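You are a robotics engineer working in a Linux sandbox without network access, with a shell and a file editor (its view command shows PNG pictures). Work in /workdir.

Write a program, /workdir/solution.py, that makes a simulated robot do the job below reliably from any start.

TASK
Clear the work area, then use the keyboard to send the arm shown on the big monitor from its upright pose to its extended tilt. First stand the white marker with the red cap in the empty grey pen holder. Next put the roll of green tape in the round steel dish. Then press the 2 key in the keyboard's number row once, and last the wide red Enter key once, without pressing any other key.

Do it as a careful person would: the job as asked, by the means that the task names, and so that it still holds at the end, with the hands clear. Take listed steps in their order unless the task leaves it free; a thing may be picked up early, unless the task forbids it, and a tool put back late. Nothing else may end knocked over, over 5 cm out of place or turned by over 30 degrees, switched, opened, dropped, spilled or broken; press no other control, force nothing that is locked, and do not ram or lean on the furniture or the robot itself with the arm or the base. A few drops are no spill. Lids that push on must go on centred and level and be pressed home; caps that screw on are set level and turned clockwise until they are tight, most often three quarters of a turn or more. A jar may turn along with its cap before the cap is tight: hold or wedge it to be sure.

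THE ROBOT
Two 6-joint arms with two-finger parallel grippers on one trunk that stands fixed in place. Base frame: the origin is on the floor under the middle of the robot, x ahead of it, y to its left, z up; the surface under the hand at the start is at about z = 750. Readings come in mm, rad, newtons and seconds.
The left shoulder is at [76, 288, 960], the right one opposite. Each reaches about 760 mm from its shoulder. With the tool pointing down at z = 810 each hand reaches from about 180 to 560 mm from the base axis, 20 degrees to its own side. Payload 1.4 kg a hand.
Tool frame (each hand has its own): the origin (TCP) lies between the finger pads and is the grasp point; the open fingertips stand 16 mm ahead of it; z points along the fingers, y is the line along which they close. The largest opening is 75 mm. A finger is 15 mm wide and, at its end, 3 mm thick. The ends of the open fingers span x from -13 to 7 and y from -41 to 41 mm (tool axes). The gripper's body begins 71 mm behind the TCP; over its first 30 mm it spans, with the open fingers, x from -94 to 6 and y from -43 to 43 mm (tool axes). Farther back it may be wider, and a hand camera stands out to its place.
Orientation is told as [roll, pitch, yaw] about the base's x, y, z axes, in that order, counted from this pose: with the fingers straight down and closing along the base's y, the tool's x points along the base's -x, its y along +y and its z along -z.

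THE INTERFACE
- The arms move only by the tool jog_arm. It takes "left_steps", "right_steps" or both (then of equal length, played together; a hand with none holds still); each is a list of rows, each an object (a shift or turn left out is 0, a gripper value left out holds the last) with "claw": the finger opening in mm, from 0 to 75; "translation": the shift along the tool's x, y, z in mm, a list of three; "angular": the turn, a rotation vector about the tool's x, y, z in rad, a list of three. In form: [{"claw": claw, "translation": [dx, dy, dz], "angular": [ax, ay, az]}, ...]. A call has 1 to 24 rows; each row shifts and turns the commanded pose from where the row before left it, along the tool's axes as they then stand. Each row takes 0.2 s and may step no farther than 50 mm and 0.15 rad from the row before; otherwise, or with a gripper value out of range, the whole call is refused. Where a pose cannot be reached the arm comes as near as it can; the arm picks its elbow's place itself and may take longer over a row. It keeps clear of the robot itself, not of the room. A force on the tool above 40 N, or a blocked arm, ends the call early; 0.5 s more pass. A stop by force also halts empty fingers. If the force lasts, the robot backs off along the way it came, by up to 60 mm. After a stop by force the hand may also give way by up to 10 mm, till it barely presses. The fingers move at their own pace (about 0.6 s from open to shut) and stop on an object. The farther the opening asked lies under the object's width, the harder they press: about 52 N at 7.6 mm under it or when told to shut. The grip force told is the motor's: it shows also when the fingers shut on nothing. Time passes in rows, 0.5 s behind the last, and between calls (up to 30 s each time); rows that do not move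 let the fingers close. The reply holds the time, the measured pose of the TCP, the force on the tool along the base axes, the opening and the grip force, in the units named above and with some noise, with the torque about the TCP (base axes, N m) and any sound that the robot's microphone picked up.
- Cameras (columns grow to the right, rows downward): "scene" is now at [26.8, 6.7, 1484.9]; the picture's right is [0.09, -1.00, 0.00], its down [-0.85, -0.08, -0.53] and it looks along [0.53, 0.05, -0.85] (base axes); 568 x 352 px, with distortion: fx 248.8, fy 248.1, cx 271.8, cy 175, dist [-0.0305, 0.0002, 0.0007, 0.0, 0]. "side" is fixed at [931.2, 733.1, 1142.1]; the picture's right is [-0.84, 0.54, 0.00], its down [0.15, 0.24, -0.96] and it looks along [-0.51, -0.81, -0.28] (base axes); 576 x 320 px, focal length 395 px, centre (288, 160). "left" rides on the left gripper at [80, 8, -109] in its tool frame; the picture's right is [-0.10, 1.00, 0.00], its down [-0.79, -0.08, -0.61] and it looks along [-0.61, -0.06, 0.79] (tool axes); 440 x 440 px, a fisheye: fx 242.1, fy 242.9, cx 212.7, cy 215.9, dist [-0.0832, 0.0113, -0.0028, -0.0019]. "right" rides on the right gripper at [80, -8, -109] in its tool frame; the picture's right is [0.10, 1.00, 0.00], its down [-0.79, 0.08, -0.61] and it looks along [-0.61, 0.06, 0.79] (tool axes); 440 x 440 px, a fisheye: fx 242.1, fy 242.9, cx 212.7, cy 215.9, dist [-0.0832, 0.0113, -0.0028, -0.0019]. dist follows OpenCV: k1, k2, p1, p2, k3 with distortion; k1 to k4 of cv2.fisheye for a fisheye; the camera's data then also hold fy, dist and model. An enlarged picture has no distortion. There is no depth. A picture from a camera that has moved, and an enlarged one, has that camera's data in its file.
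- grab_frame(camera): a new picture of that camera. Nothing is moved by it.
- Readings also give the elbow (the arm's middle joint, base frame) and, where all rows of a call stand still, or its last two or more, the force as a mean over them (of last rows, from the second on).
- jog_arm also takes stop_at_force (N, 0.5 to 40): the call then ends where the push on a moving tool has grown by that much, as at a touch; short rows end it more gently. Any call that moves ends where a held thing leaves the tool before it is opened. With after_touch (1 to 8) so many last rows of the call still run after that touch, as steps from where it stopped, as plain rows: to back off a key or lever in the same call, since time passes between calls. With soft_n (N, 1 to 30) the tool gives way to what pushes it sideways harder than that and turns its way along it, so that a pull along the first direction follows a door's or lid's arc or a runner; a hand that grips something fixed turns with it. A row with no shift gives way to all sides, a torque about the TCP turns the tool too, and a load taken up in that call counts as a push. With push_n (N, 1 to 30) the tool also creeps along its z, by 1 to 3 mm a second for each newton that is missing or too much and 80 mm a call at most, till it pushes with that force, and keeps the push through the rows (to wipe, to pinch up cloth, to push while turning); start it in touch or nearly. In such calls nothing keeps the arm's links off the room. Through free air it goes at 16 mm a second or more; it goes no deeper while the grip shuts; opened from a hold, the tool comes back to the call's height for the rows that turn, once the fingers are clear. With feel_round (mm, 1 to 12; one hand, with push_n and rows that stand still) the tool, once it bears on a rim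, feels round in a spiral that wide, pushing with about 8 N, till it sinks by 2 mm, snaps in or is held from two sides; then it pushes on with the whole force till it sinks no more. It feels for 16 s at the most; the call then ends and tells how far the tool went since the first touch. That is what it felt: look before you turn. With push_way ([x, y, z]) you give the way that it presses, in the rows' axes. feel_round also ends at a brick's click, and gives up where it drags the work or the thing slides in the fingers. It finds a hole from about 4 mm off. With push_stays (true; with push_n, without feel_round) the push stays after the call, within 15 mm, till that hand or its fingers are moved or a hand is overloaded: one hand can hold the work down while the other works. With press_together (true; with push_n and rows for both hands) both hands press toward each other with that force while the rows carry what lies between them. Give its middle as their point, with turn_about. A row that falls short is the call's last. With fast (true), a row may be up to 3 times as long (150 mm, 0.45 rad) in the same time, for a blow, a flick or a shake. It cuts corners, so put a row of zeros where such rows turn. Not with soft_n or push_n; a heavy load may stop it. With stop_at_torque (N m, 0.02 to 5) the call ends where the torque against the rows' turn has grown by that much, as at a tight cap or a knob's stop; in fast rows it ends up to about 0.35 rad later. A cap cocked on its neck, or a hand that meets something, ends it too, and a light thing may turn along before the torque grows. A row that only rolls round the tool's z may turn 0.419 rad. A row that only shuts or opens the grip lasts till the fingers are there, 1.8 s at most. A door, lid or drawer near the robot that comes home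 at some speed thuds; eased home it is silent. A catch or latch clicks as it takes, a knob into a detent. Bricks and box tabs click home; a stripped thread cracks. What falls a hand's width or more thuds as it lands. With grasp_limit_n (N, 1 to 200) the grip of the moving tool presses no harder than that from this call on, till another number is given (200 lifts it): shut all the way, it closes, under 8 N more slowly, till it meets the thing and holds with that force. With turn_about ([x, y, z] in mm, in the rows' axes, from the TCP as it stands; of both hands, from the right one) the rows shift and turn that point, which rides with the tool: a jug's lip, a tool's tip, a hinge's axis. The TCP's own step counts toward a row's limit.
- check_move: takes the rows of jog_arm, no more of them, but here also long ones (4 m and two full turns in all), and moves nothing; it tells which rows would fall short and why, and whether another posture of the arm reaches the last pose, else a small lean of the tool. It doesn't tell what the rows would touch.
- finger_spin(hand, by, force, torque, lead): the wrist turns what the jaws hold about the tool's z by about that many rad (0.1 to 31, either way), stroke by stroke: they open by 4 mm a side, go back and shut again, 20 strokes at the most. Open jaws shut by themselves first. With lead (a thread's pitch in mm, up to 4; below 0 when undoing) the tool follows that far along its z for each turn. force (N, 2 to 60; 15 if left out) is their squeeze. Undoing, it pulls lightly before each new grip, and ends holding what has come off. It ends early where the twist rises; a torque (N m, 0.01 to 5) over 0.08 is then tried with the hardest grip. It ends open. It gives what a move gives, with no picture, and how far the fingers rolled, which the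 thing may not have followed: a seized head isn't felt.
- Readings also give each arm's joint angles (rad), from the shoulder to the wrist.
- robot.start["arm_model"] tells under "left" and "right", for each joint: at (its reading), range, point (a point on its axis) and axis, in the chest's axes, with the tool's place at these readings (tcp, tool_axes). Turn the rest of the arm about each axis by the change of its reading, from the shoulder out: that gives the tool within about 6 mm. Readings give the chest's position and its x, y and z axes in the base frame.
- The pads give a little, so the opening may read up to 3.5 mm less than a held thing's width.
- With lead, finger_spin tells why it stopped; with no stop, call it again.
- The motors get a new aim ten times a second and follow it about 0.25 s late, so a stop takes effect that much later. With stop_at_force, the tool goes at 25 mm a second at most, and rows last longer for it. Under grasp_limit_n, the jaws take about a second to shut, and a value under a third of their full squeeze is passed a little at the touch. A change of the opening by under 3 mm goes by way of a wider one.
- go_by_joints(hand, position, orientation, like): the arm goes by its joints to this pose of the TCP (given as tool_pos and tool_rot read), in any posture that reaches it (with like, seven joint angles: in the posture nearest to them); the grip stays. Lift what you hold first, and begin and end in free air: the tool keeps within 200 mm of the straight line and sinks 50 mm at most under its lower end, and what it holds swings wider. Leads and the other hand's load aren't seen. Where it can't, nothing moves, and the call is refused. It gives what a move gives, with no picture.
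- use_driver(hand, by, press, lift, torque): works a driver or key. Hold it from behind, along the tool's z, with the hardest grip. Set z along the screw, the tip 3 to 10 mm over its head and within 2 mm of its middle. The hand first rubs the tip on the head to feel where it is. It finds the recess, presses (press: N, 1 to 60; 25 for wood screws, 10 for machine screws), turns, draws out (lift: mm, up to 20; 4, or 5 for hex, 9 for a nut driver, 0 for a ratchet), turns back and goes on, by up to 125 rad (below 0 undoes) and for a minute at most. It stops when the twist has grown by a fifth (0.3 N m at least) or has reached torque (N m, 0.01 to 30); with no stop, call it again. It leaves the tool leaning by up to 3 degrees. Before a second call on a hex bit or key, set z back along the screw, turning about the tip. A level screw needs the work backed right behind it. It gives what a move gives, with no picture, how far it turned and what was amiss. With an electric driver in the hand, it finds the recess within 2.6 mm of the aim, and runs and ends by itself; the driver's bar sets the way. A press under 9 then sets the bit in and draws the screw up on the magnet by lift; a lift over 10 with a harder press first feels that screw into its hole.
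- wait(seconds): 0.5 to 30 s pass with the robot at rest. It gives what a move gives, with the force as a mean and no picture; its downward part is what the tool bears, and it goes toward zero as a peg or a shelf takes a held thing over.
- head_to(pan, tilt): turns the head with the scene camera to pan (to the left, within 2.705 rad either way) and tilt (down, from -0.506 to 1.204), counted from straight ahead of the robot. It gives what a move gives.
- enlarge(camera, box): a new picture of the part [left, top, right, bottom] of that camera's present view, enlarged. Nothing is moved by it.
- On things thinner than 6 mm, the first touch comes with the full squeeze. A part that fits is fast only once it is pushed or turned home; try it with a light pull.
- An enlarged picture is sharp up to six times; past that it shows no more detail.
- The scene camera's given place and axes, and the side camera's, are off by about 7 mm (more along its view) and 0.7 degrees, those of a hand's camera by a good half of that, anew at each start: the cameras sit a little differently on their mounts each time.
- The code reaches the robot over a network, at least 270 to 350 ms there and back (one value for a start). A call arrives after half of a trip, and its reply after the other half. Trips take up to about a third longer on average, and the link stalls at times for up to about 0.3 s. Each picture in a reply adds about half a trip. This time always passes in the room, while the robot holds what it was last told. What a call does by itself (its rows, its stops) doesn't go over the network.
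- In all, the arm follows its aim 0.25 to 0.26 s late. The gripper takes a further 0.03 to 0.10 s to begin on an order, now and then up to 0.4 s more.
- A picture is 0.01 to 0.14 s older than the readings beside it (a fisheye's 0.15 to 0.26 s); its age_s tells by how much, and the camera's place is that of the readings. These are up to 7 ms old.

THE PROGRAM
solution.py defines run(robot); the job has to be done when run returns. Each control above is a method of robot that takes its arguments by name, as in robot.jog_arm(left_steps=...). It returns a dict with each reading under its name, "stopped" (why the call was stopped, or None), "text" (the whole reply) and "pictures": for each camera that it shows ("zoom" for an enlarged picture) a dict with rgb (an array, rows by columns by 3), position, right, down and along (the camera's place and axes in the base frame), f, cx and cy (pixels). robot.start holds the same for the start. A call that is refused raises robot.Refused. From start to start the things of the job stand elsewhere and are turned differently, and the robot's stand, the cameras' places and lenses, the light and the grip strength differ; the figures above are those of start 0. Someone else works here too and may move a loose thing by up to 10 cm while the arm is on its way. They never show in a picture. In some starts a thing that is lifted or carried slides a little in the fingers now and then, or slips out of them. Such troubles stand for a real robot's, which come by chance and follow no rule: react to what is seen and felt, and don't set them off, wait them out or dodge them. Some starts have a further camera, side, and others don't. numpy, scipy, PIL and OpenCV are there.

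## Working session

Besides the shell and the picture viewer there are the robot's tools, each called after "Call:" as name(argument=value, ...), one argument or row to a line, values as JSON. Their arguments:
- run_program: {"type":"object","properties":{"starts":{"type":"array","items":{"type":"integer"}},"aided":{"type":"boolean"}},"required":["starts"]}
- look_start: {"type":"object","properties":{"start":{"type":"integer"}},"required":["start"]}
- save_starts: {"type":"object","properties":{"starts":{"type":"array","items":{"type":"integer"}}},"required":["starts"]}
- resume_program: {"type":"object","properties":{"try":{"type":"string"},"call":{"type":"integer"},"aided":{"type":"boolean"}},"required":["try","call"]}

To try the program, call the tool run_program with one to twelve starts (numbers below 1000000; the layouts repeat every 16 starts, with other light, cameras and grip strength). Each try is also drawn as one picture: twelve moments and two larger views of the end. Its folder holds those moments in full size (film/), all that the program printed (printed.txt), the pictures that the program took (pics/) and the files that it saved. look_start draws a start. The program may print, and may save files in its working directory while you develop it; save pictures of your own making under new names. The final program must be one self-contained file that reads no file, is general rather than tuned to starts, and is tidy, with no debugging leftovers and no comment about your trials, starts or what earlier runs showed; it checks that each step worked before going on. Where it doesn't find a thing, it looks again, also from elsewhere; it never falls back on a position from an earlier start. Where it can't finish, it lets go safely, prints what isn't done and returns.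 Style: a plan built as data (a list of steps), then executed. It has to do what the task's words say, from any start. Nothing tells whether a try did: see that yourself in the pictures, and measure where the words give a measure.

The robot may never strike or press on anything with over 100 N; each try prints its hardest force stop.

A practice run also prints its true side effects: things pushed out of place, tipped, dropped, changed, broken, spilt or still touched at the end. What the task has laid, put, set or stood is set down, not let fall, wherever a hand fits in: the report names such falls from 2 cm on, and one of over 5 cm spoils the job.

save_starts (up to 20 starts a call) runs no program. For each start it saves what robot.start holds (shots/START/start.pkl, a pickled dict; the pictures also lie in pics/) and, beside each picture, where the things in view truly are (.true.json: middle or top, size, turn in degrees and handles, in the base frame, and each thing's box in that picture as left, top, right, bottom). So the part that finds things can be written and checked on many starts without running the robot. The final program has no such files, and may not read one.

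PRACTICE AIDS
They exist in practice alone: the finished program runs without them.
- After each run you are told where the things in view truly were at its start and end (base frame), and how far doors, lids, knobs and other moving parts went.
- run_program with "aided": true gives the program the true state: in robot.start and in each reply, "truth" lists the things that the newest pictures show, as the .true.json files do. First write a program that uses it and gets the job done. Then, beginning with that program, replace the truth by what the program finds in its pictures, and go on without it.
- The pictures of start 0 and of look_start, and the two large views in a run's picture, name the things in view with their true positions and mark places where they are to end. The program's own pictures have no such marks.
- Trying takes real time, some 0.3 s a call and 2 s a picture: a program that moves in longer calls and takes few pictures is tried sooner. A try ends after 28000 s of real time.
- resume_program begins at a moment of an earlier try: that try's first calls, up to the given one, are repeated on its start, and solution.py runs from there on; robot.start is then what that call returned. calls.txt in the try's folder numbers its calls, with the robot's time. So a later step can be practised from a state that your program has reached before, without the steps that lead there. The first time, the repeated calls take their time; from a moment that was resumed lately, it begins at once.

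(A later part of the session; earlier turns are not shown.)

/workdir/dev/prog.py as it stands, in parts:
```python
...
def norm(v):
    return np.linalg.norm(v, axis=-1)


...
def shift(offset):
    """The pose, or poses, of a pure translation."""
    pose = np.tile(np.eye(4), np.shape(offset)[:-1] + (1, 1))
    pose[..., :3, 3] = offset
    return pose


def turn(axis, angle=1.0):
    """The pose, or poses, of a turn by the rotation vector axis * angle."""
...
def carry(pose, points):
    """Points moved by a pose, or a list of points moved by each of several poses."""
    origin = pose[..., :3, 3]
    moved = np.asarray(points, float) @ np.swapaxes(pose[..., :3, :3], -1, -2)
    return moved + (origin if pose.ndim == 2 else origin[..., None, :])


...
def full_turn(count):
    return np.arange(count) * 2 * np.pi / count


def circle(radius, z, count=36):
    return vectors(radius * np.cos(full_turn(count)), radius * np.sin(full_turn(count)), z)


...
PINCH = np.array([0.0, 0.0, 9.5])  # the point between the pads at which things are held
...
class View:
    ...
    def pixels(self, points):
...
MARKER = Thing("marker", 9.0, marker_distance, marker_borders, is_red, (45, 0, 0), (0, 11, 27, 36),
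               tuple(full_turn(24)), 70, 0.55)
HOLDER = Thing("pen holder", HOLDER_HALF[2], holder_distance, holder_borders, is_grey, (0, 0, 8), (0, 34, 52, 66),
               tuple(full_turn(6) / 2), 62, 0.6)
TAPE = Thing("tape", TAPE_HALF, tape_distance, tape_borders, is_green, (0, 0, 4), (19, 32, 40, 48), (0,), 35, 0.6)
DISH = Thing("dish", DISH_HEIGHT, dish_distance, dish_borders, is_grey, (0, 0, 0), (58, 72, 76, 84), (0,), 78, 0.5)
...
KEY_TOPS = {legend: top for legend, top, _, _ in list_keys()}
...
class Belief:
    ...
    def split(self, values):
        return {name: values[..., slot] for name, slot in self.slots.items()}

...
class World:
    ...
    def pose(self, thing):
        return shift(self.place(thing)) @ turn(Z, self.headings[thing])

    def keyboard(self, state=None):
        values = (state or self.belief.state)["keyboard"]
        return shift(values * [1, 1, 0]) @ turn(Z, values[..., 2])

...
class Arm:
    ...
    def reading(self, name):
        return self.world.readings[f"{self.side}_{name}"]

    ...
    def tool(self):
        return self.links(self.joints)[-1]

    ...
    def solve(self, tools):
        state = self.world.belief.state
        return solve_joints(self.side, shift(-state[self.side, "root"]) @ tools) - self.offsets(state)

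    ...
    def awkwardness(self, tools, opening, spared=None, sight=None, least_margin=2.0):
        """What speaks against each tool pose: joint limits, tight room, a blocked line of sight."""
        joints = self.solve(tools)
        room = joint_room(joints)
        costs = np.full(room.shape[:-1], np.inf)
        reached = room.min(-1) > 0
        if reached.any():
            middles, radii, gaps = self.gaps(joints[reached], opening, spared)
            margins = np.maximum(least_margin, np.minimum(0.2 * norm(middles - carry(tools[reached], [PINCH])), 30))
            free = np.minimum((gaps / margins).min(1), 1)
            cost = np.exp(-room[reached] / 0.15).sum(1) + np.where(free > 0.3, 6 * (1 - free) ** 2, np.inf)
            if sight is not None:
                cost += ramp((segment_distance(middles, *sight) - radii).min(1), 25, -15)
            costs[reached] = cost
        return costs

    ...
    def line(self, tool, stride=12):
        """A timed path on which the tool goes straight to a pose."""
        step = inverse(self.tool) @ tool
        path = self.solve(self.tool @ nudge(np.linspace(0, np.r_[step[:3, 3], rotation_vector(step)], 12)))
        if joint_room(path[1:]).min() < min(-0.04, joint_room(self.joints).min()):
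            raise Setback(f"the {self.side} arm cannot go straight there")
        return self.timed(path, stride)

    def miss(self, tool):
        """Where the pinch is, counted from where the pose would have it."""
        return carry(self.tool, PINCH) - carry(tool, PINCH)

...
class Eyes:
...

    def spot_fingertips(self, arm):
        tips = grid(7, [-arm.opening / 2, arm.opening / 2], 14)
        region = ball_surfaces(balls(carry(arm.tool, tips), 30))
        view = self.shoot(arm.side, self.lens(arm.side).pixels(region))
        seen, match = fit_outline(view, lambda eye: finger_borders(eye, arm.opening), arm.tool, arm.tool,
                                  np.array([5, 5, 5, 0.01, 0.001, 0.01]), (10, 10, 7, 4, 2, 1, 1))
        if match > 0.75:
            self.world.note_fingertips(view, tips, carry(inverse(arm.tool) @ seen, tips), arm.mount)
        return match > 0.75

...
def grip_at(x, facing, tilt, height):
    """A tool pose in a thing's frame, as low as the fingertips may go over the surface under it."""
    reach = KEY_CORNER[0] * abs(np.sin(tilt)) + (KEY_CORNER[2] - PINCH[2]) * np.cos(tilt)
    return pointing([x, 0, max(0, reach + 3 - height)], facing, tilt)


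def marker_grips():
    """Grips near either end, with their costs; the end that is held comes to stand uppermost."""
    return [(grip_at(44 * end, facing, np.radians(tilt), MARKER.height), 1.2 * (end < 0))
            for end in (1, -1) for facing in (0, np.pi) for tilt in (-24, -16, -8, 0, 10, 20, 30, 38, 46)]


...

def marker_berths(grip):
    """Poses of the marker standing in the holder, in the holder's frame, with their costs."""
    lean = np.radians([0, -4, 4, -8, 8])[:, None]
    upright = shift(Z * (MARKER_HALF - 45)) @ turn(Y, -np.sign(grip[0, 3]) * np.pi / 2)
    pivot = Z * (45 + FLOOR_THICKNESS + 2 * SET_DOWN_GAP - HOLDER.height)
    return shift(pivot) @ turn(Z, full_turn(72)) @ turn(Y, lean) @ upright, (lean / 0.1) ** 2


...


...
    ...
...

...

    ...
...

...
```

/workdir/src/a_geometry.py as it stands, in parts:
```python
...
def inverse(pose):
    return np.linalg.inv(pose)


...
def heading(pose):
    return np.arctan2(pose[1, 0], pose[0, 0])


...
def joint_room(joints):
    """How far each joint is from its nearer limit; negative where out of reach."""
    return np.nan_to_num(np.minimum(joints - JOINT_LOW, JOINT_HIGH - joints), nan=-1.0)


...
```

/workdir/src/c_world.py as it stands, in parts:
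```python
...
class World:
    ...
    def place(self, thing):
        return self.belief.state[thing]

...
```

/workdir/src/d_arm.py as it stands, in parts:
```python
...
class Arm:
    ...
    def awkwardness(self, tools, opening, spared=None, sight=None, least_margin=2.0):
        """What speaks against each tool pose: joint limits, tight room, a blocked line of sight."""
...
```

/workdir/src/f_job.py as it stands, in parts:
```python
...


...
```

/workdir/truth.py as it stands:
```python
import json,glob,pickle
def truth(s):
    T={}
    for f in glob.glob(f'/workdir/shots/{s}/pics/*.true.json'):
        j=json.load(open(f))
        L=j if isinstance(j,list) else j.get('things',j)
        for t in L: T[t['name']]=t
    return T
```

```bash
    """How a thing is taken and put into its container."""
    thing: Thing
    container: Thing
    shape: np.ndarray     # the thing as balls
    width: float          # between the fingers
    opening: float        # of the fingers around it
    grips: list           # tool poses in the thing's frame, with their costs
    sways: np.ndarray     # turns of the resting thing that change nothing
    berths: Callable      # its poses in the container for a grip, with their costs
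    descent: float        # from over the container's rim down to the berth
    retreat: tuple        # afterwards: how far back along the fingers, and how far up
    evidence: np.ndarray  # points of the container's frame, of which some then have the thing's colour


MARKER_IN_HOLDER = Handling(
    MARKER, HOLDER, balls(grid(np.linspace(-58.5, 58.5, 9), 0, 0), 9), 2 * MARKER_RADIUS, 46.0, marker_grips(),
    turn(X, [0, -0.08, 0.08]), marker_berths, 108.0, (45, 10),
    grid(np.arange(-42, 43, 3), np.arange(-39, 40, 3), np.arange(70, 92, 3)))
TAPE_IN_DISH = Handling(
    TAPE, DISH, balls(circle(22, 0, 10), 10), 2 * TAPE_RADIUS, WIDE_OPEN, tape_grips(),
    turn(Z, full_turn(72)), tape_berths, 56.0, (10, 55),
    np.vstack([circle(radius, z) for radius in range(10, 60, 4) for z in (-26, -22, -18)]))


def above(tool):
    """The pose from which the hand looks at a thing before it takes it."""
    return shift(HOVER * Z) @ tool @ shift(-8 * Z)


def resting_stances(arm, handling, grip, poses):
    """For each pose of the resting thing, the best tool pose with this grip and its cost."""
    tools = poses[:, None] @ handling.sways @ grip
    costs = (arm.awkwardness(tools, handling.opening, handling.thing)
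             + 0.3 * arm.awkwardness(above(tools), handling.opening, handling.thing))
    return tools[np.arange(len(poses)), costs.argmin(1)], costs.min(1)


def berth_stance(arm, handling, grip, eye):
    """The best tool pose for letting go in the container with this grip, and its cost."""
    container = arm.world.pose(handling.container)
    berths, costs = handling.berths(grip)
    tools = container @ berths @ grip
    costs = costs + arm.awkwardness(tools, handling.opening, handling.thing)
    for poses, sight in ((shift(handling.descent * Z) @ tools, (eye, container[:3, 3])),
                         (retreated(handling, tools), None)):
        usable = np.isfinite(costs)
        if usable.any():
            costs[usable] += 0.6 * arm.awkwardness(poses[usable], handling.opening, handling.thing, sight)
    return tools[np.unravel_index(costs.argmin(), costs.shape)], costs.min()


def retreated(handling, tool):
    back, up = handling.retreat
    return shift(up * Z) @ tool @ shift(-back * Z)


# ---------------------------------------------------------------- the work

class Worker:
    """The actions and checks of which the plan is made."""

    def __init__(self, robot):
        self.world = World(robot)
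        self.arms = [Arm(self.world, side) for side in SIDES]
        self.eyes = Eyes(self.world, {arm.side: arm for arm in self.arms})
        self.calibrated = []
        self.presses = {}

    def survey(self):
        self.eyes.find_keyboard()
        for thing in THINGS:
            self.eyes.find(thing)
            self.withdraw()
        for arm in self.arms:
            if arm not in self.calibrated:
                self.eyes.calibrate(arm)
                self.calibrated.append(arm)
                arm.rest()

    def is_ready(self):
        return len(self.calibrated) == len(self.arms)

    def berth(self, arm, handling, grip):
        return berth_stance(arm, handling, grip, np.asarray(self.eyes.frames["scene"]["position"]))

    def berth_costs(self, arm, handling):
        return np.array([cost + self.berth(arm, handling, grip)[1] for grip, cost in handling.grips])

    @staticmethod
    def resting_costs(arm, handling, poses):
        return np.array([resting_stances(arm, handling, grip, poses)[1] for grip, _ in handling.grips])

    def bare_places(self, thing):
        """Poses in which the thing could lie on the bare desk near its place."""
        middle = np.append(self.world.place(thing)[:2], DESK_Z)
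        view = self.eyes.look("scene", middle, 300)
        places = middle + grid(np.arange(-210, 211, 30), np.arange(-210, 211, 30), 0)
        patches = places[:, None] + np.vstack([circle(radius, 0) for radius in np.arange(5, thing.size + 35, 6)])
        logs = view.sample(view.logs, patches)
        wood = (is_wood(logs) > 0.5) & view.shows(patches)
        if wood.any():
            wood &= np.abs(logs - np.median(logs[wood], 0)).max(-1) < 0.45
        places = places[wood.mean(1) > 0.99] + Z * thing.height
        places = places[np.argsort(norm(places - middle))[:40]]
        return (shift(places)[:, None] @ turn(Z, thing.headings[::4])).reshape(-1, 4, 4)

    def choose_way(self, handling):
        """The arm that takes the thing, what each grip costs it later, and a stopover if one is needed."""
        now = self.world.pose(handling.thing)[None]
        taking = np.array([self.resting_costs(arm, handling, now) for arm in self.arms])
        putting = np.array([self.berth_costs(arm, handling) for arm in self.arms])[..., None]
        direct = (taking + putting).min((1, 2))
        if np.isfinite(direct.min()):
            return self.arms[direct.argmin()], putting[direct.argmin(), :, 0], None
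        stopovers = self.bare_places(handling.thing)
        if len(stopovers):
            there = np.array([self.resting_costs(arm, handling, stopovers) for arm in self.arms])
            costs = (taking + there).min(1) + (there + putting).min((0, 1)) + norm((stopovers - now)[:, :3, 3]) / 200
            if np.isfinite(costs.min()):
                index, stop = np.unravel_index(costs.argmin(), costs.shape)
                return self.arms[index], there[index, :, stop], stopovers[stop]
        raise Setback(f"no arm can bring the {handling.thing.name} into the {handling.container.name}")

    def put(self, handling):
        for thing in (handling.container, handling.thing):
            self.eyes.find(thing)
            self.withdraw()
        for thing in (handling.container, handling.thing):
            arm = self.nearest_arm(self.world.place(thing))
            self.eyes.peer(arm, self.world.place(thing))
            self.eyes.spot(arm.side, thing, radius=40)
        arm, later_costs, stopover = self.choose_way(handling)
        if stopover is not None:
            self.take(arm, handling, later_costs)
            self.lay_down(arm, stopover)
            self.eyes.spot(arm.side, handling.thing, radius=40)
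            arm, later_costs, stopover = self.choose_way(handling)
            if stopover is not None:
                raise Setback(f"the {handling.thing.name} still lies badly")
        self.take(arm, handling, later_costs)
        self.stow(arm)

    def nearest_arm(self, place):
        return self.alone(min(self.arms, key=lambda arm: norm(place - arm_root(arm.side))))

    def alone(self, arm):
        """Sends the other arm out of this one's way."""
        for other in self.arms:
            if other is not arm:
                other.rest()
        return arm

    def take(self, arm, handling, later_costs):
        thing, world = handling.thing, self.world
        self.alone(arm).set_fingers(handling.opening)
        for _ in range(5):
            planned = world.pose(thing)
            costs = self.resting_costs(arm, handling, planned[None])[:, 0] + later_costs
            if np.isinf(costs.min()):
                raise Setback(f"the {thing.name} cannot be taken where it lies")
            grip = handling.grips[costs.argmin()][0]
            tool = resting_stances(arm, handling, grip, planned[None])[0][0]
            arm.go(above(tool))
            container_was = world.place(handling.container)
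            self.eyes.spot("scene", handling.container)
            if not (self.eyes.spot(arm.side, thing, radius=25) or self.eyes.spot(arm.side, thing)):
                raise Setback(f"the {thing.name} is gone from its place")
            seen = world.pose(thing) @ inverse(planned) @ tool
            if (np.abs(arm.solve(seen) - arm.solve(tool)).max() < 0.15 and norm((seen - tool)[:3, 3]) < 10
                    and norm(world.place(handling.container) - container_was) < 10):
                break
        else:
            raise Setback(f"the {thing.name} does not stay in its place")
        arm.slide(shift(22 * Z) @ seen @ shift(-2 * Z), tolerance=2)
        arm.slide(seen, tolerance=2.5, stride=8)
        arm.set_fingers(0)
        if abs(arm.opening - handling.width) > 7:
            arm.set_fingers(handling.opening)
            raise Setback(f"the fingers missed the {thing.name}")
        arm.load = Load(handling, grip @ inverse(seen) @ arm.tool, world.pose(thing))
        del world.headings[thing]
        arm.slide(above(seen))
        self.eyes.spot_load(arm)

    def let_go(self, arm, away):
        arm.set_fingers(arm.load.handling.opening)
        arm.load = None
        arm.slide(away)

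    def lay_down(self, arm, pose):
        handling = arm.load.handling
        tools, costs = resting_stances(arm, handling, arm.load.grip, (shift(SET_DOWN_GAP * Z) @ pose)[None])
        arm.go(above(tools[0]))
        arm.slide(tools[0], tolerance=3)
        self.let_go(arm, above(tools[0]))
        self.world.belief.estimate = self.world.belief.renewed(self.world.belief.estimate, handling.thing, pose[:3, 3], [10, 10, 1])
        self.world.belief.state = self.world.belief.split(self.world.belief.estimate[0])
        self.world.headings[handling.thing] = heading(pose)

    def stow(self, arm):
        handling = arm.load.handling
        thing, container, lift = handling.thing, handling.container, shift(handling.descent * Z)
        for _ in range(6):
            planned, grip = self.world.place(container), arm.load.grip
            tool, cost = self.berth(arm, handling, grip)
            if np.isinf(cost):
                raise Setback(f"the {container.name} is out of reach with this grip")
            arm.go(lift @ tool)
            if not self.eyes.spot_load(arm):
                raise Setback(f"the {thing.name} is not seen in the fingers")
            if not (self.eyes.spot("scene", container) | self.eyes.spot(arm.side, container, radius=30)):
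                self.eyes.peer(arm, arm.load.origin[:3, 3])
                self.eyes.find(container)
                continue
            seen = shift(self.world.place(container) - planned) @ tool @ inverse(grip) @ arm.load.grip
            if (norm((seen - tool)[:3, 3]) < 8
                    and joint_room(arm.solve(np.array([seen, lift @ seen]))).min() > -0.03):
                break
        else:
            raise Setback(f"the {thing.name} could not be lined up with the {container.name}")
        arm.slide(shift(-8 * Z) @ lift @ seen, tolerance=2.5)
        arm.slide(seen, tolerance=4)
        if arm.miss(seen)[2] > 10:
            arm.slide(lift @ seen)
            raise Setback(f"the {thing.name} does not go down into the {container.name}")
        self.let_go(arm, retreated(handling, seen))
        self.world.holder_filled |= container is HOLDER

    def is_put(self, handling):
        """Whether the head and a hand see the thing's colour at the same points of the container."""
        self.eyes.find(handling.container)
        points = carry(self.world.pose(handling.container), handling.evidence)
        middle = points.mean(0)
        views = [self.eyes.look("scene", middle, 90)]
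        arm = self.nearest_arm(middle)
        self.eyes.peer(arm, middle)
        views.append(self.eyes.look(arm.side, middle, 80))
        coloured = [view.sample(handling.thing.colour(view.logs), points) > 0.5 for view in views]
        return np.all(coloured, 0).sum() >= 15

    def press(self, legend):
        self.eyes.find_keyboard()
        key = KEY_TOPS[legend]
        tilts = np.radians([25, 20, 30, 36, 42])[:, None]
        stances = shift(key) @ turn(Z, full_turn(72)) @ pointing(-1.5 * X, 0.0, tilts, KEY_CORNER)
        costs = np.array([sum(arm.awkwardness(shift(height * Z) @ self.world.keyboard() @ stances, 0)
                              for height in (4, 40)) + ((tilts - tilts[0]) / 0.25) ** 2 for arm in self.arms])
        if np.isinf(costs.min()):
            raise Setback(f"the {legend} key is out of reach")
        index, *which = np.unravel_index(costs.argmin(), costs.shape)
        arm = self.alone(self.arms[index])

        def at(height):
            return shift(height * Z) @ self.world.keyboard() @ stances[tuple(which)]

        arm.rise()
        arm.set_fingers(0)
        arm.go(at(40))
        for height in (40, 20) + (KEY_HOVER,) * 5:
            arm.slide(at(height), stride=6)
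            if not self.eyes.spot_keyboard(arm.side, middle=key):
                raise Setback("the hand's camera does not make out the keys")
            if norm(arm.miss(at(KEY_HOVER)) * [1, 1, 0.7]) < 2:
                break
        else:
            raise Setback(f"the fingers do not come to rest over the {legend} key")
        depth = 5.5 + 2 * self.presses.get(legend, 0)
        self.presses[legend] = self.presses.get(legend, 0) + 1
        heights = [*np.linspace(KEY_HOVER, -depth, 5)[1:], -depth - 0.4, 3, 12, 25, 40]
        arm.follow(arm.solve(np.array([at(height) for height in heights])))

    def is_selected(self, legend):
        return self.eyes.read_monitor()[0] == int(legend)

    def is_tilted(self, _):
        for _ in range(3):
            if self.eyes.read_monitor()[1] > np.radians(28):
                return True
            self.world.call("wait", seconds=3)
        return False

    def withdraw(self):
        """Sets down what a hand still holds, and takes both arms to their rest."""
        for arm in self.arms:
            if arm.load and arm.opening < 5:
                arm.load = None
            if arm.load:
                arm.rise()
                self.lay_down(arm, arm.load.origin)
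            arm.rest()


@dataclass(frozen=True)
class Step:
    goal: str
    action: Callable
    check: Callable
    arguments: tuple = ()
    tries: int = 4


PLAN = [
    Step("find the things and calibrate the arms", Worker.survey, Worker.is_ready),
    Step("stand the marker in the pen holder", Worker.put, Worker.is_put, (MARKER_IN_HOLDER,), 6),
    Step("put the tape in the dish", Worker.put, Worker.is_put, (TAPE_IN_DISH,), 6),
    Step("press the 2 key", Worker.press, Worker.is_selected, ("2",)),
    Step("press the Enter key", Worker.press, Worker.is_tilted, ("Enter",)),
]


def attempt(action, *arguments):
    """The action's result, or None after a setback."""
    try:
        return action(*arguments)
    except Setback as setback:
        print(f"Setback: {setback}")
        return None


def carry_out(worker, step):
    for _ in range(step.tries):
        attempt(worker.withdraw)
        attempt(step.action, worker, *step.arguments)
        attempt(worker.withdraw)
        if attempt(step.check, worker, *step.arguments):
            return True
    return False


def run(robot):
    worker = Worker(robot)
    for index, step in enumerate(PLAN):
        if not carry_out(worker, step):
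            print("Not done: " + "; ".join(left.goal for left in PLAN[index:]))
            break
        print(f"Done: {step.goal}")
    attempt(worker.withdraw)
E
cat > build.sh <<'E'
#!/bin/sh
cd /workdir
python - <<'P'
import glob
open('dev/prog.py','w').write('\n\n'.join(open(f).read() for f in sorted(glob.glob('src/*.py'))))
P
E
chmod +x build.sh && ./build.sh && wc dev/prog.py && cd dev && python -c "import prog"
```

```text
 1628  8706 75998 dev/prog.py
```

```bash
cd /workdir && wc src/*.py && cat > dev/t_reach.py <<'E'
import sys,pickle,time
sys.path.insert(0,'/workdir')
from prog import *
import prog
from truth import truth
np.set_printoptions(precision=2,suppress=True,linewidth=170)
class Fake:
    class Refused(Exception): pass
    def __init__(s,n): s.start=pickle.load(open(f'/workdir/shots/{n}/start.pkl','rb'))
NAMES={MARKER:'marker pen',HOLDER:'pen holder',TAPE:'insulating tape',DISH:'steel parts dish'}
def kbpose(T):
    P=[];Q=[]
    for n,t in T.items():
        w=n.split()
        leg={'two key':'2','enter key':'Enter','left arrow key':'Left','menu key':'Menu'}.get(n) or (w[1].upper() if w[0]=='letter' else None)
        if leg: P.append(KEY_TOPS[leg][:2]);Q.append(t['handles'][0][:2])
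    if len(P)<2: return None
    P=np.array(P)@[1,1j];Q=np.array(Q)@[1,1j];a=np.angle(((Q-Q.mean())*np.conj(P-P.mean())).sum());o=Q.mean()-P.mean()*np.exp(1j*a)
    return np.array([o.real,o.imag,a])
def setup(n):
    w=Worker(Fake(n));T=truth(n);W=w.world;k=kbpose(T)
    W.belief.state['keyboard']=k;W.keyboard_known=True
    for th,nm in NAMES.items():
        if nm in T: t=T[nm];p=np.array([*t['centre'][:2],t['foot_top_z'][0]+th.height]);y=np.radians(t['yaw'])
        else:
            p=carry(W.keyboard(),{TAPE:[393,126,775.5],DISH:[156,125,791.5]}[th]);y=0;print('guess',th.name)
        W.belief.state[th]=p;W.headings[th]=y
    return w
if __name__=='__main__':
  for n in range(16):
    w=setup(n);W=w.world
    for h in (MARKER_IN_HOLDER,TAPE_IN_DISH):
        t=time.time()
        now=W.pose(h.thing)[None]
        tk=np.array([w.resting_costs(a,h,now)[:,0] for a in w.arms]);pt=np.array([w.berth_costs(a,h) for a in w.arms])
        c=tk+pt;i,g=np.unravel_index(c.argmin(),c.shape);G=h.grips[g][0];a=w.arms[i]
        s=f"{n} {h.thing.name[:4]} {a.side[0]} n={np.isfinite(c).sum()} {tk[i,g]:.1f}+{pt[i,g]:.1f} "
        if np.isfinite(c.min()):
            s+=f"end {carry(G,PINCH)[0]:.0f} face {-np.sign(G[0,0]):.0f} tilt {np.degrees(np.arcsin(-G[2,0])):.0f} {a.solve(resting_stances(a,h,G,now)[0][0])} {a.solve(w.berth(a,h,G)[0])}"
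        else: s+=f"{tk.min(1)} {pt.min(1)}"
        print(s,f"{time.time()-t:.1f}s")
        del W.headings[h.thing];W.holder_filled=True
E
cd dev && python t_reach.py
```

```text
  193   949  7175 src/a_geometry.py
  523  3120 24917 src/b_vision.py
  124   666  6424 src/c_world.py
  215  1169 10657 src/d_arm.py
  181   958  9236 src/e_eyes.py
  382  1844 17579 src/f_job.py
 1618  8706 75988 total
0 mark r n=5 0.5+1.5 end -44 face 1 tilt 38 [-0.1   0.68  1.91 -0.08 -0.23 -0.3 ] [-0.1   0.8   1.54  0.84 -0.91  1.52] 1.0s
0 tape l n=0 inf+inf [ inf 2.05] [4.6 inf] 0.3s
1 mark r n=5 0.6+1.4 end -44 face 1 tilt 38 [-0.11  0.43  2.37 -0.25  0.32  0.44] [-0.26  0.41  2.24  0.65 -0.9   1.37] 1.1s
1 tape l n=3 2.2+3.3 end -4 face 1 tilt 52 [-0.61  1.29  0.77  0.22 -0.34 -0.28] [-0.19  1.09  0.99  0.5  -0.01 -0.01] 0.9s
2 mark r n=4 0.5+1.6 end -44 face 1 tilt 38 [0.12 0.64 1.94 0.13 0.52 0.82] [ 0.09  0.86  1.44  0.73 -0.9   1.72] 1.2s
2 tape l n=4 2.2+1.7 end -4 face 1 tilt 43 [-0.5   1.25  0.76  0.39 -0.16 -0.18] [-0.1   1.04  1.11  0.41 -0.01 -0.01] 0.9s
3 mark r n=16 0.6+0.4 end 44 face 1 tilt -24 [-0.63  0.85  1.62  0.79 -0.4   1.27] [-0.02  0.17  2.43 -0.06 -1.06 -0.91] 1.3s
3 tape l n=3 2.2+3.3 end -4 face 1 tilt 52 [-0.61  1.29  0.77  0.22 -0.34 -0.28] [-0.19  1.09  0.99  0.5  -0.01 -0.01] 0.9s
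4 mark r n=13 0.7+0.2 end 44 face 1 tilt -24 [-0.13  0.89  1.54  0.73 -0.42  1.51] [ 0.28  0.3   2.33 -0.36 -0.88 -0.57] 1.3s
4 tape l n=4 2.2+1.7 end -4 face 1 tilt 43 [-0.5   1.25  0.76  0.39 -0.16 -0.18] [-0.11  1.05  1.11  0.41 -0.06 -0.1 ] 0.9s
5 mark r n=6 0.6+0.4 end 44 face -1 tilt 38 [ 0.06  0.44  2.34 -0.22  0.36  0.49] [-0.16  0.87  1.42  0.78 -0.91  1.67] 1.0s
5 tape l n=4 2.2+1.7 end -4 face 1 tilt 43 [-0.5   1.25  0.76  0.39 -0.16 -0.18] [-0.1   1.04  1.11  0.41 -0.01 -0.01] 0.9s
6 mark l n=0 inf+inf [inf inf] [2.03 0.06] 0.6s
6 tape l n=6 2.3+0.6 end 0 face 1 tilt 33 [-0.39  1.22  0.74  0.6  -0.02 -0.03] [-0.19  0.53  2.05  0.1  -0.17 -0.33] 3.6s
7 mark r n=5 2.3+0.2 end 44 face -1 tilt 38 [-0.07  0.52  2.19 -0.12  0.39  0.55] [-0.38  0.47  2.13  0.63 -0.9   1.46] 0.9s
7 tape l n=3 2.0+2.3 end -4 face 1 tilt 52 [-0.73  1.25  0.86  0.21 -0.43 -0.36] [-0.13  1.11  1.    0.62  0.63  0.94] 1.3s
8 mark r n=10 0.6+1.4 end -44 face 1 tilt 38 [-0.27  0.45  2.28  0.11 -0.6  -1.06] [ 0.05  0.45  2.17  0.61 -0.9   1.45] 1.1s
8 tape l n=4 2.2+1.7 end -4 face 1 tilt 43 [-0.5   1.25  0.76  0.39 -0.16 -0.18] [-0.1   1.04  1.11  0.41 -0.01 -0.01] 1.0s
9 mark r n=10 0.6+1.4 end -44 face 1 tilt 46 [0.26 0.82 1.64 0.54 0.79 1.36] [-0.18  0.37  2.16  0.69 -0.76  1.44] 1.3s
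9 tape l n=4 2.2+1.7 end -4 face 1 tilt 43 [-0.5   1.25  0.76  0.39 -0.16 -0.18] [-0.1   1.04  1.11  0.41 -0.01 -0.01] 0.9s
10 mark r n=6 0.6+1.8 end -44 face 1 tilt 38 [-1.13  0.46  2.24  0.23  0.63  1.23] [-0.98  0.34  2.38  0.85  0.83 -1.02] 0.5s
10 tape r n=10 1.9+0.3 end 0 face 1 tilt 27 [-0.62  0.62  1.85  0.2  -0.01 -0.01] [-0.17  0.95  1.29  0.43  0.    0.  ] 1.9s
11 mark r n=2 1.0+1.8 end 44 face 1 tilt -8 [-0.21  1.    1.22  1.06 -0.03  0.21] [-0.35  0.24  2.62 -0.56 -1.25 -0.71] 1.1s
11 tape l n=3 2.2+4.7 end -4 face 1 tilt 55 [-0.61  1.25  0.89  0.09 -0.35 -0.26] [-0.06  1.3   0.76  0.26  0.35  0.31] 0.3s
12 mark r n=10 0.7+1.3 end -44 face -1 tilt -24 [-0.09  0.85  1.62  0.71 -0.42  1.46] [ 0.29  0.31  2.32 -0.37 -0.87 -0.56] 1.4s
12 tape l n=6 2.2+0.6 end 0 face 1 tilt 33 [-0.5   1.19  0.8   0.57  0.01  0.02] [-0.11  0.93  1.32  0.41 -0.01 -0.02] 1.8s
13 mark r n=5 0.6+1.5 end -44 face 1 tilt 30 [0.51 0.68 1.81 0.35 0.43 0.93] [-0.03  0.59  2.08  0.73 -1.03  1.28] 1.2s
13 tape l n=4 2.2+2.2 end -4 face 1 tilt 43 [-0.5   1.25  0.76  0.39 -0.16 -0.18] [-0.08  1.15  0.91  0.51 -0.06 -0.09] 0.7s
14 mark r n=13 0.8+0.1 end 44 face 1 tilt -24 [-0.37  1.02  1.29  1.16 -0.26  0.63] [-0.21  0.4   2.22 -0.47 -0.74 -0.42] 0.9s
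14 tape l n=3 2.2+3.3 end -4 face 1 tilt 52 [-0.61  1.29  0.77  0.22 -0.34 -0.28] [-0.19  1.09  0.99  0.5  -0.01 -0.01] 0.9s
15 mark r n=5 0.6+1.4 end -44 face 1 tilt 38 [-0.07  0.47  2.31 -0.25  0.26  0.35] [-0.02  0.5   2.08  0.64 -0.91  1.47] 1.2s
15 tape l n=3 2.2+3.3 end -4 face 1 tilt 52 [-0.61  1.29  0.77  0.22 -0.34 -0.28] [-0.19  1.09  0.99  0.5  -0.01 -0.01] 0.9s
```

```bash
cd /workdir/dev && cat > t1.py <<'E'
from t_reach import *
for n in range(16):
    w=setup(n);W=w.world;K=W.keyboard()
    print(n,W.belief.state['keyboard'],*[f"{t.name[:4]} {carry(inverse(K),W.place(t))[:2].round()} {np.degrees(W.headings[t]-heading(K))%360:.0f}" for t in THINGS])
w=setup(6);W=w.world;h=MARKER_IN_HOLDER
print(W.place(MARKER),np.degrees(W.headings[MARKER]),W.place(HOLDER))
a=w.arms[1]
for G,c in h.grips:
    T=W.pose(MARKER)@h.sways@G;q=a.solve(T)
    if np.isfinite(q).all(1).any(): print(f"end {carry(G,PINCH)[0]:.0f} face {-np.sign(G[0,0]):.0f} tilt {np.degrees(np.arcsin(-G[2,0])):.0f}",q[joint_room(q).min(1).argmax()],a.awkwardness(T,46,MARKER),a.awkwardness(above(T),46,MARKER))
E
python t1.py
```

```text
0 [569.95 345.95  -1.57] mark [654.  10.] 106 pen  [519. -76.] 36 tape [393. 126.] 360 dish [156. 125.] 360
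1 [519.97 345.9   -1.57] mark [750. -59.] 53 pen  [ 552. -163.] 262 tape [393. 126.] 360 dish [156. 125.] 360
2 [520.01 396.06  -1.57] mark [736.   8.] 43 pen  [486. -11.] 15 tape [393. 126.] 0 dish [156. 125.] 0
3 [519.95 345.95  -1.57] mark [740. -76.] 340 pen  [ 515. -128.] 136 tape [393. 126.] 360 dish [156. 125.] 360
4 [519.96 395.97  -1.57] mark [596. -24.] 356 pen  [ 465. -105.] 189 tape [393. 126.] 360 dish [156. 125.] 360
5 [519.94 395.96  -1.57] mark [738. -45.] 239 pen  [605.  24.] 97 tape [393. 126.] 360 dish [156. 125.] 360
6 [264.25 258.65  -0.78] mark [652. -35.] 73 pen  [ 595. -203.] 195 tape [394. 125.] 360 dish [156. 125.] 360
7 [469.99 295.85  -1.57] mark [700.  23.] 228 pen  [551. -68.] 117 tape [393. 126.] 360 dish [138. 141.] 271
8 [519.94 395.96  -1.57] mark [687. -87.] 141 pen  [ 513. -179.] 337 tape [393. 126.] 360 dish [156. 125.] 360
9 [519.95 395.95  -1.57] mark [717.   6.] 23 pen  [ 593. -153.] 55 tape [393. 126.] 360 dish [156. 125.] 360
10 [ 612.89 -194.08   -2.36] mark [687. -31.] 356 pen  [ 655. -176.] 58 tape [393. 126.] 0 dish [156. 124.] 0
11 [519.95 345.95  -1.57] mark [ 697. -109.] 66 pen  [ 605. -124.] 231 tape [393. 126.] 360 dish [138. 207.] 85
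12 [469.95 395.95  -1.57] mark [576.  -0.] 181 pen  [460. -53.] 184 tape [393. 126.] 360 dish [156. 125.] 360
13 [519.95 395.95  -1.57] mark [543. -24.] 62 pen  [ 529. -168.] 87 tape [393. 126.] 360 dish [141. 154.] 271
14 [519.97 345.95  -1.57] mark [ 671. -126.] 30 pen  [639.  10.] 75 tape [393. 126.] 360 dish [156. 125.] 360
15 [519.97 345.95  -1.57] mark [726. -32.] 61 pen  [ 485. -143.] 357 tape [393. 126.] 360 dish [156. 125.] 360
[ 702. -226.  759.] 28.0 [ 543. -305.  797.]
end -44 face 1 tilt 30 [ 0.08  1.24  0.75  0.64 -0.14 -0.4 ] [inf inf inf] [ inf 0.63  inf]
end -44 face 1 tilt 38 [ 0.06  1.09  1.1   0.31 -0.2  -0.39] [inf inf inf] [inf inf inf]
end -44 face 1 tilt 46 [ 0.04  1.02  1.33  0.02 -0.27 -0.38] [inf inf inf] [inf inf inf]
end -44 face -1 tilt -24 [ 0.02  1.04  1.27  0.42 -0.12  2.68] [inf inf inf] [inf inf inf]
end -44 face -1 tilt -16 [-0.    1.22  0.83  0.88 -0.2   2.68] [inf inf inf] [inf inf inf]
end -44 face -1 tilt -8 [ 0.04  1.45  0.31  1.25 -0.06  2.7 ] [inf inf inf] [inf inf inf]
```

```bash
cd /workdir && cat > ed.py <<'E'
import subprocess
def sub(name,*pairs):
    import glob
    p=glob.glob(f'/workdir/src/{name}_*.py')[0];s=open(p).read()
    for a,b in zip(pairs[::2],pairs[1::2]):
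        assert s.count(a)==1,(s.count(a),a)
        s=s.replace(a,b)
    open(p,'w').write(s);subprocess.run('/workdir/build.sh')
def between(name,a,b,new):
    import glob
    p=glob.glob(f'/workdir/src/{name}_*.py')[0];s=open(p).read()
    assert s.count(a)==1,(s.count(a),a)
    i=s.index(a);j=s.index(b,i+1) if b else len(s)
    open(p,'w').write(s[:i]+new+s[j:]);subprocess.run('/workdir/build.sh')
E
python - <<'E'
from ed import *
sub('d','''            margins = np.maximum(least_margin, np.minimum(0.2 * norm(middles - carry(tools[reached], [PINCH])), 30))
''','''            from_pads = norm((carry(inverse(tools[reached]), middles) - PINCH) * [1, 0, 1])
            margins = np.maximum(least_margin, np.minimum(0.2 * from_pads, 30))
''')
sub('f','''    return [(grip_at(44 * end, facing, np.radians(tilt), MARKER.height), 1.2 * (end < 0))
            for end in (1, -1) for facing in (0, np.pi) for tilt in (-24, -16, -8, 0, 10, 20, 30, 38, 46)]
''','''    return [(grip_at(44 * end, facing, np.radians(tilt), MARKER.height), 1.2 * (end < 0))
            for end in (1, 0, -1) for facing in (0, np.pi) for tilt in (-24, -16, -8, 0, 10, 20, 30, 38, 46)]
''','''def marker_berths(grip):''','''def marker_approaches(grip):
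    """Tool poses that lead to a grip, with their costs; fingers set askew turn the marker into line."""
    skew, held = np.radians([0, -12, 12, -24, 24, -36, 36, -45, 45])[:, None], carry(grip, PINCH) * X
    return shift(held) @ turn(Z, skew) @ turn(X, [0, -0.08, 0.08]) @ shift(-held) @ grip, 6 * np.abs(skew)


def tape_approaches(grip):
    return turn(Z, full_turn(72)) @ grip, 0.0


def marker_berths(grip):''','''turn(Y, -np.sign(grip[0, 3]) * np.pi / 2)''','''turn(-Y, np.copysign(np.pi / 2, grip[0, 3]))''',
'''    sways: np.ndarray     # turns of the resting thing that change nothing
''','''    approaches: Callable  # the tool poses at the resting thing that give a grip, with their costs
''','turn(X, [0, -0.08, 0.08]), marker_berths','marker_approaches, marker_berths','turn(Z, full_turn(72)), tape_berths','tape_approaches, tape_berths')
between('f','def resting_stances','def berth_stance','''def resting_stances(arm, handling, grip, poses):
    """For each pose of the resting thing, the best tool pose for this grip and its cost."""
    approaches, costs = handling.approaches(grip)
    tools = poses[:, None] @ approaches.reshape(-1, 4, 4)
    costs = np.broadcast_to(costs, approaches.shape[:-2]).ravel() + arm.awkwardness(tools, handling.opening, handling.thing)
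    usable = np.isfinite(costs)
    if usable.any():
        costs[usable] += 0.3 * arm.awkwardness(above(tools[usable]), handling.opening, handling.thing)
    return tools[np.arange(len(poses)), costs.argmin(1)], costs.min(1)


''')
E
cd dev && python t_reach.py | grep -E "^(0|1|6|7|11|13) "
cat > harness.py <<'E'
"""Dev wrapper: records calls, prints diagnostics."""
import pickle,time,traceback,os,functools
import numpy as np, cv2
import prog
from prog import *
np.set_printoptions(precision=1,suppress=True,linewidth=200)
NAMES={MARKER:'marker pen',HOLDER:'pen holder',TAPE:'insulating tape',DISH:'steel parts dish'}
LOG=[];OUT=[];TRUTH={};CLOCK=[0];ECHO=[False]
def say(*a):
    s=f"[{len(LOG)} {CLOCK[0]:.0f}s] "+' '.join(str(x) for x in a);OUT.append(s)
    if ECHO[0]: print(s)
class Rec:
    def __init__(s,robot): s.robot=robot;s.start=robot.start;s.Refused=robot.Refused;LOG.append(('start',{},robot.start))
    def __getattr__(s,name):
        def f(**k):
            try: r=getattr(s.robot,name)(**k)
            except s.Refused as e: LOG.append((name,k,str(e)));raise
            LOG.append((name,k,r));CLOCK[0]=r.get('clock',CLOCK[0])
            for t in r.get('truth',[]): TRUTH[t['name']]=t
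            for l in r.get('text','').split('\n'):
                if 'sound' in l.lower() or 'heard' in l.lower(): say('SOUND',l)
            return r
        return f
def short(x):
    if isinstance(x,(Thing,)): return x.name
    if isinstance(x,Handling): return x.thing.name
    if isinstance(x,Arm): return x.side
    if isinstance(x,np.ndarray): return str(x[:3,3] if x.shape==(4,4) else x) if x.size<=16 else '..'
    if isinstance(x,tuple): return '('+','.join(short(y) for y in x)+')'
    if isinstance(x,float): return f'{x:.2f}'
    return str(x)[:30]
def wrap(cls,name,after=None,before=False):
    f=getattr(cls,name)
    @functools.wraps(f)
    def g(self,*a,**k):
        if before: say('>',name,*map(short,a))
        r=f(self,*a,**k)
        if not before: say(name,*([self.side] if isinstance(self,Arm) else []),*map(short,a),'->',short(r),after(self,r,*a,**k) if after else '')
        return r
    setattr(cls,name,g)
FITS=[]
_fit=prog.fit_outline
def fit(view,borders,*a,**k):
    r=_fit(view,borders,*a,**k);FITS.append((len(LOG),view,borders,r,len(a)>3));del FITS[:-400];return r
prog.fit_outline=fit
def best(rough=False):
    c=[f for f in FITS if f[0]==len(LOG) and (rough or not f[4])]
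    return max(c,key=lambda f:f[3][1]) if c else None
SHOTS=[]
def shot(tag,rough=False):
    b=best(rough)
    if b is None: return 'nofit'
    n,v,borders,(T,m),_=b
    P=v.pixels(carry(T,borders(carry(inverse(T),v.eye))[:,0]));c=(P.min(0)+P.max(0))/2;r=np.ptp(P,axis=0).max()*.65;k=110/r
    M=np.array([[k,0,110-k*c[0]],[0,k,110-k*c[1]]]);im=cv2.warpAffine((v.rgb*(.6+.4*v.clear[...,None])).astype(np.uint8)[:,:,::-1].copy(),M,(220,220))
    for p in P: cv2.circle(im,tuple(((p-c)*k+110).round().astype(int).tolist()),0,(255,60,0),-1)
    cv2.putText(im,f'{n} {v.camera[0]} {tag} {m:.2f}',(2,12),0,.45,(0,0,255));SHOTS.append(im)
    return f'match {m:.2f}'
def true_pos(th):
    t=TRUTH.get(NAMES[th])
    return None if t is None else np.array(t['centre'])+(Z*20.5 if th is DISH else 0)
def a_spot(s,r,camera,thing,*a,**k):
    t=true_pos(thing)
    return shot(thing.name[:4])+(f" at {s.world.place(thing)} h {np.degrees(s.world.headings[thing]):.0f}"+(f" ERR {s.world.place(thing)-t}" if t is not None else '') if r else '')
def a_load(s,r,arm,*a,**k):
    if not arm.load: return 'gone'
    th=arm.load.handling.thing;t=true_pos(th);G=arm.load.grip
    return shot('load')+f" pinch {carry(G,PINCH)} tilt {np.degrees(np.arcsin(-G[2,0])):.1f} x {G[:3,0]*10} y {G[:3,1]*10} w {arm.opening}"+(f" ERR {(arm.tool@inverse(G))[:3,3]-t}" if t is not None else '')
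def a_kb(s,r,camera,*a,**k):
    st=s.world.belief.state;t=TRUTH.get('two key')
    return f"kb {st['keyboard']*[1,1,57.3]}"+(f" j {np.degrees(st[camera,'joints'])} root {st[camera,'root']} m {st[camera,'mount']*[1,1,1,57,57,57]} play {np.degrees(st[camera,'play'])*10}" if camera!='scene' else '')
wrap(Eyes,'spot',a_spot);wrap(Eyes,'spot_load',a_load);wrap(Eyes,'spot_keyboard',a_kb);wrap(Eyes,'read_monitor')
wrap(Eyes,'spot_fingertips',lambda s,r,arm:shot('fing',True)+f" m {s.world.belief.state[arm.side,'mount']*[1,1,1,57,57,57]}")
for n in('go','slide'): wrap(Arm,n,lambda s,r,t,*a,**k:f"miss {s.miss(t)} lag {s.lag*1000} F {s.reading('contact_force')}")
wrap(Arm,'set_fingers',lambda s,r,o:s.opening)
wrap(Worker,'choose_way')
for n in('take','stow','lay_down'): wrap(Worker,n,before=True)
def pr(*a): say('PRINT',*a);ECHO[0] or print(*a)
prog.print=pr
def save(folder='.'):
    open(folder+'/diag.txt','w').write('\n'.join(OUT)+'\n')
    if SHOTS:
        rows=-(-len(SHOTS)//8);M=np.zeros((rows*220,8*220,3),np.uint8)
        for i,im in enumerate(SHOTS): M[i//8*220:i//8*220+220,i%8*220:i%8*220+220]=im
        cv2.imwrite(folder+'/fits.jpg',M)
def run(robot):
    t=time.process_time()
    try: prog.run(Rec(robot))
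    except Exception: print(traceback.format_exc()[-1500:])
    print(f'cpu {time.process_time()-t:.0f}s calls {len(LOG)}')
    save();pickle.dump(LOG,open('log.pkl','wb'))
E
cat > ../solution.py <<'E'
import sys; sys.path.insert(0,'/workdir/dev')
from harness import run
E
df -h /workdir | tail -1
```

```text
0 mark r n=9 0.0+1.5 end -44 face 1 tilt 38 [-0.1   0.68  1.91 -0.08 -0.23 -0.3 ] [-0.1   0.8   1.54  0.84 -0.91  1.52] 1.6s
0 tape l n=0 inf+inf [ inf 0.91] [4.6 inf] 0.3s
1 mark r n=12 0.1+1.4 end -44 face 1 tilt 38 [-0.11  0.43  2.37 -0.25  0.32  0.44] [-0.26  0.41  2.24  0.65 -0.9   1.37] 1.8s
1 tape l n=3 1.0+3.3 end -4 face 1 tilt 52 [-0.61  1.29  0.77  0.22 -0.34 -0.28] [-0.19  1.09  0.99  0.5  -0.01 -0.01] 1.1s
6 mark r n=3 3.5+1.6 end -44 face 1 tilt 46 [-0.04  1.2   0.92  0.48 -0.62 -0.77] [-0.34  0.79  1.47  0.8  -0.76  1.7 ] 1.0s
6 tape l n=6 0.1+1.0 end 0 face 1 tilt 38 [-0.38  1.11  1.    0.37  0.04  0.05] [0.01 0.59 1.99 0.25 0.6  1.05] 3.8s
7 mark r n=11 1.0+0.2 end 44 face -1 tilt 38 [-0.1   0.5   2.24 -0.2   0.32  0.56] [-0.38  0.47  2.13  0.63 -0.9   1.46] 1.7s
7 tape l n=3 1.1+1.6 end -4 face 1 tilt 48 [-0.72  1.32  0.67  0.4  -0.4  -0.39] [-0.11  1.09  1.06  0.59  0.65  0.96] 1.4s
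11 mark r n=9 0.1+1.8 end 44 face 1 tilt -8 [-0.21  1.    1.22  1.06 -0.03  0.21] [-0.35  0.24  2.62 -0.56 -1.25 -0.71] 1.6s
11 tape l n=3 1.0+4.9 end -4 face 1 tilt 52 [-0.61  1.29  0.77  0.22 -0.34 -0.28] [-0.08  1.29  0.82  0.15  0.28  0.22] 0.4s
13 mark r n=19 0.2+1.5 end -44 face 1 tilt 30 [0.53 0.73 1.71 0.47 0.48 0.94] [-0.03  0.59  2.08  0.73 -1.03  1.28] 2.1s
13 tape l n=4 0.6+2.2 end -4 face 1 tilt 43 [-0.52  1.28  0.71  0.43 -0.23 -0.25] [-0.08  1.15  0.91  0.51 -0.06 -0.09] 0.7s
/dev/vda        252G  1.7G   80G   2% /
```

Call:
run_program(
  starts=[4],
  aided=true,
)

```text
start 4: the program ran to its end; ended at 401 s after 240 calls; force stops 0; side effects: none; picture: runs/005_start4/film.png
truly, at the start (base frame, mm): marker pen middle [496.0, -200.0, 759.0], turned -94.0 degrees; pen holder middle [415.0, -69.0, 797.0], turned 99.0 degrees; insulating tape middle [646.0, 3.0, 775.0], turned -90.0 degrees; steel parts dish middle [645.0, 240.0, 771.0], turned -90.0 degrees; two key middle [521.0, 396.0, 786.0], slid to -0.0 (shut 0.0, open 4.0); enter key middle [483.0, 180.0, 783.0], slid to -0.0 (shut 0.0, open 4.0); nut middle [425.0, -515.0, 754.0], turned -90.0 degrees; bolt middle [350.0, -520.0, 759.0], turned -10.0 degrees; washer middle [470.0, -520.0, 751.0], turned -90.0 degrees; nut middle [435.0, -545.0, 754.0], turned -70.0 degrees; bolt middle [340.0, -555.0, 759.0], turned 7.0 degrees; washer middle [490.0, -550.0, 751.0], turned -90.0 degrees; run switch middle [417.0, -611.0, 794.0], turned to -22.0 degrees (shut -22.0, open 22.0); left arrow key middle [445.0, 144.0, 780.0], slid to -0.0 (shut 0.0, open 4.0); down arrow key middle [445.0, 125.0, 780.0], slid to -0.0 (shut 0.0, open 4.0); right ctrl key middle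 [445.0, 170.0, 780.0], slid to -0.0 (shut 0.0, open 4.0)
truly, at the end (base frame, mm): marker pen middle [414.0, -74.0, 821.0], turned 77.0 degrees; pen holder middle [415.0, -69.0, 797.0], turned 99.0 degrees; insulating tape middle [648.0, 239.0, 773.0], turned -81.0 degrees; steel parts dish middle [645.0, 240.0, 771.0], turned -90.0 degrees; two key middle [521.0, 396.0, 786.0], slid to -0.0 (shut 0.0, open 4.0); enter key middle [483.0, 180.0, 783.0], slid to -0.0 (shut 0.0, open 4.0); bolt middle [340.0, -555.0, 759.0], turned 7.0 degrees; bolt middle [350.0, -520.0, 759.0], turned -10.0 degrees; nut middle [425.0, -515.0, 754.0], turned -90.0 degrees; ctrl key middle [445.0, 432.0, 780.0], slid to -0.0 (shut 0.0, open 4.0); nut middle [435.0, -545.0, 754.0], turned -70.0 degrees; function key middle [445.0, 408.0, 780.0], slid to -0.0 (shut 0.0, open 4.0); test disc middle [435.0, -700.0, 822.0], turned to -0.0 degrees (shut 0.0, open 360.0); alt key middle [445.0, 384.0, 780.0], slid to -0.0 (shut 0.0, open 4.0); shift key middle [464.0, 422.0, 782.0], slid to -0.0 (shut 0.0, open 4.0); motor test jig middle [435.0, -660.0, 780.0], turned -90.0 degrees
truly, parts that move: two key slides from 0 (shut) to 4 (open) mm: -0 at the start, -0 to -0 on the way, -0 at the end; enter key slides from 0 (shut) to 4 (open) mm: -0 at the start, -0 to -0 on the way, -0 at the end; run switch turns from -22 (shut) to 22 (open) degrees: -22 at the start, -22 to -22 on the way, -22 at the end; left arrow key slides from 0 (shut) to 4 (open) mm: -0 at the start, -0 to -0 on the way, -0 at the end; down arrow key slides from 0 (shut) to 4 (open) mm: -0 at the start, -0 to -0 on the way, -0 at the end; right ctrl key slides from 0 (shut) to 4 (open) mm: -0 at the start, -0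 to -0 on the way, -0 at the end; ctrl key slides from 0 (shut) to 4 (open) mm: -0 at the start, -0 to -0 on the way, -0 at the end; function key slides from 0 (shut) to 4 (open) mm: -0 at the start, -0 to -0 on the way, -0 at the end
Done: find the things and calibrate the arms
Done: stand the marker in the pen holder
Done: put the tape in the dish
Done: press the 2 key
Setback: the Enter key is out of reach
Setback: the Enter key is out of reach
Setback: the Enter key is out of reach
Setback: the Enter key is out of reach
Not done: press the Enter key
cpu 27s calls 241
```

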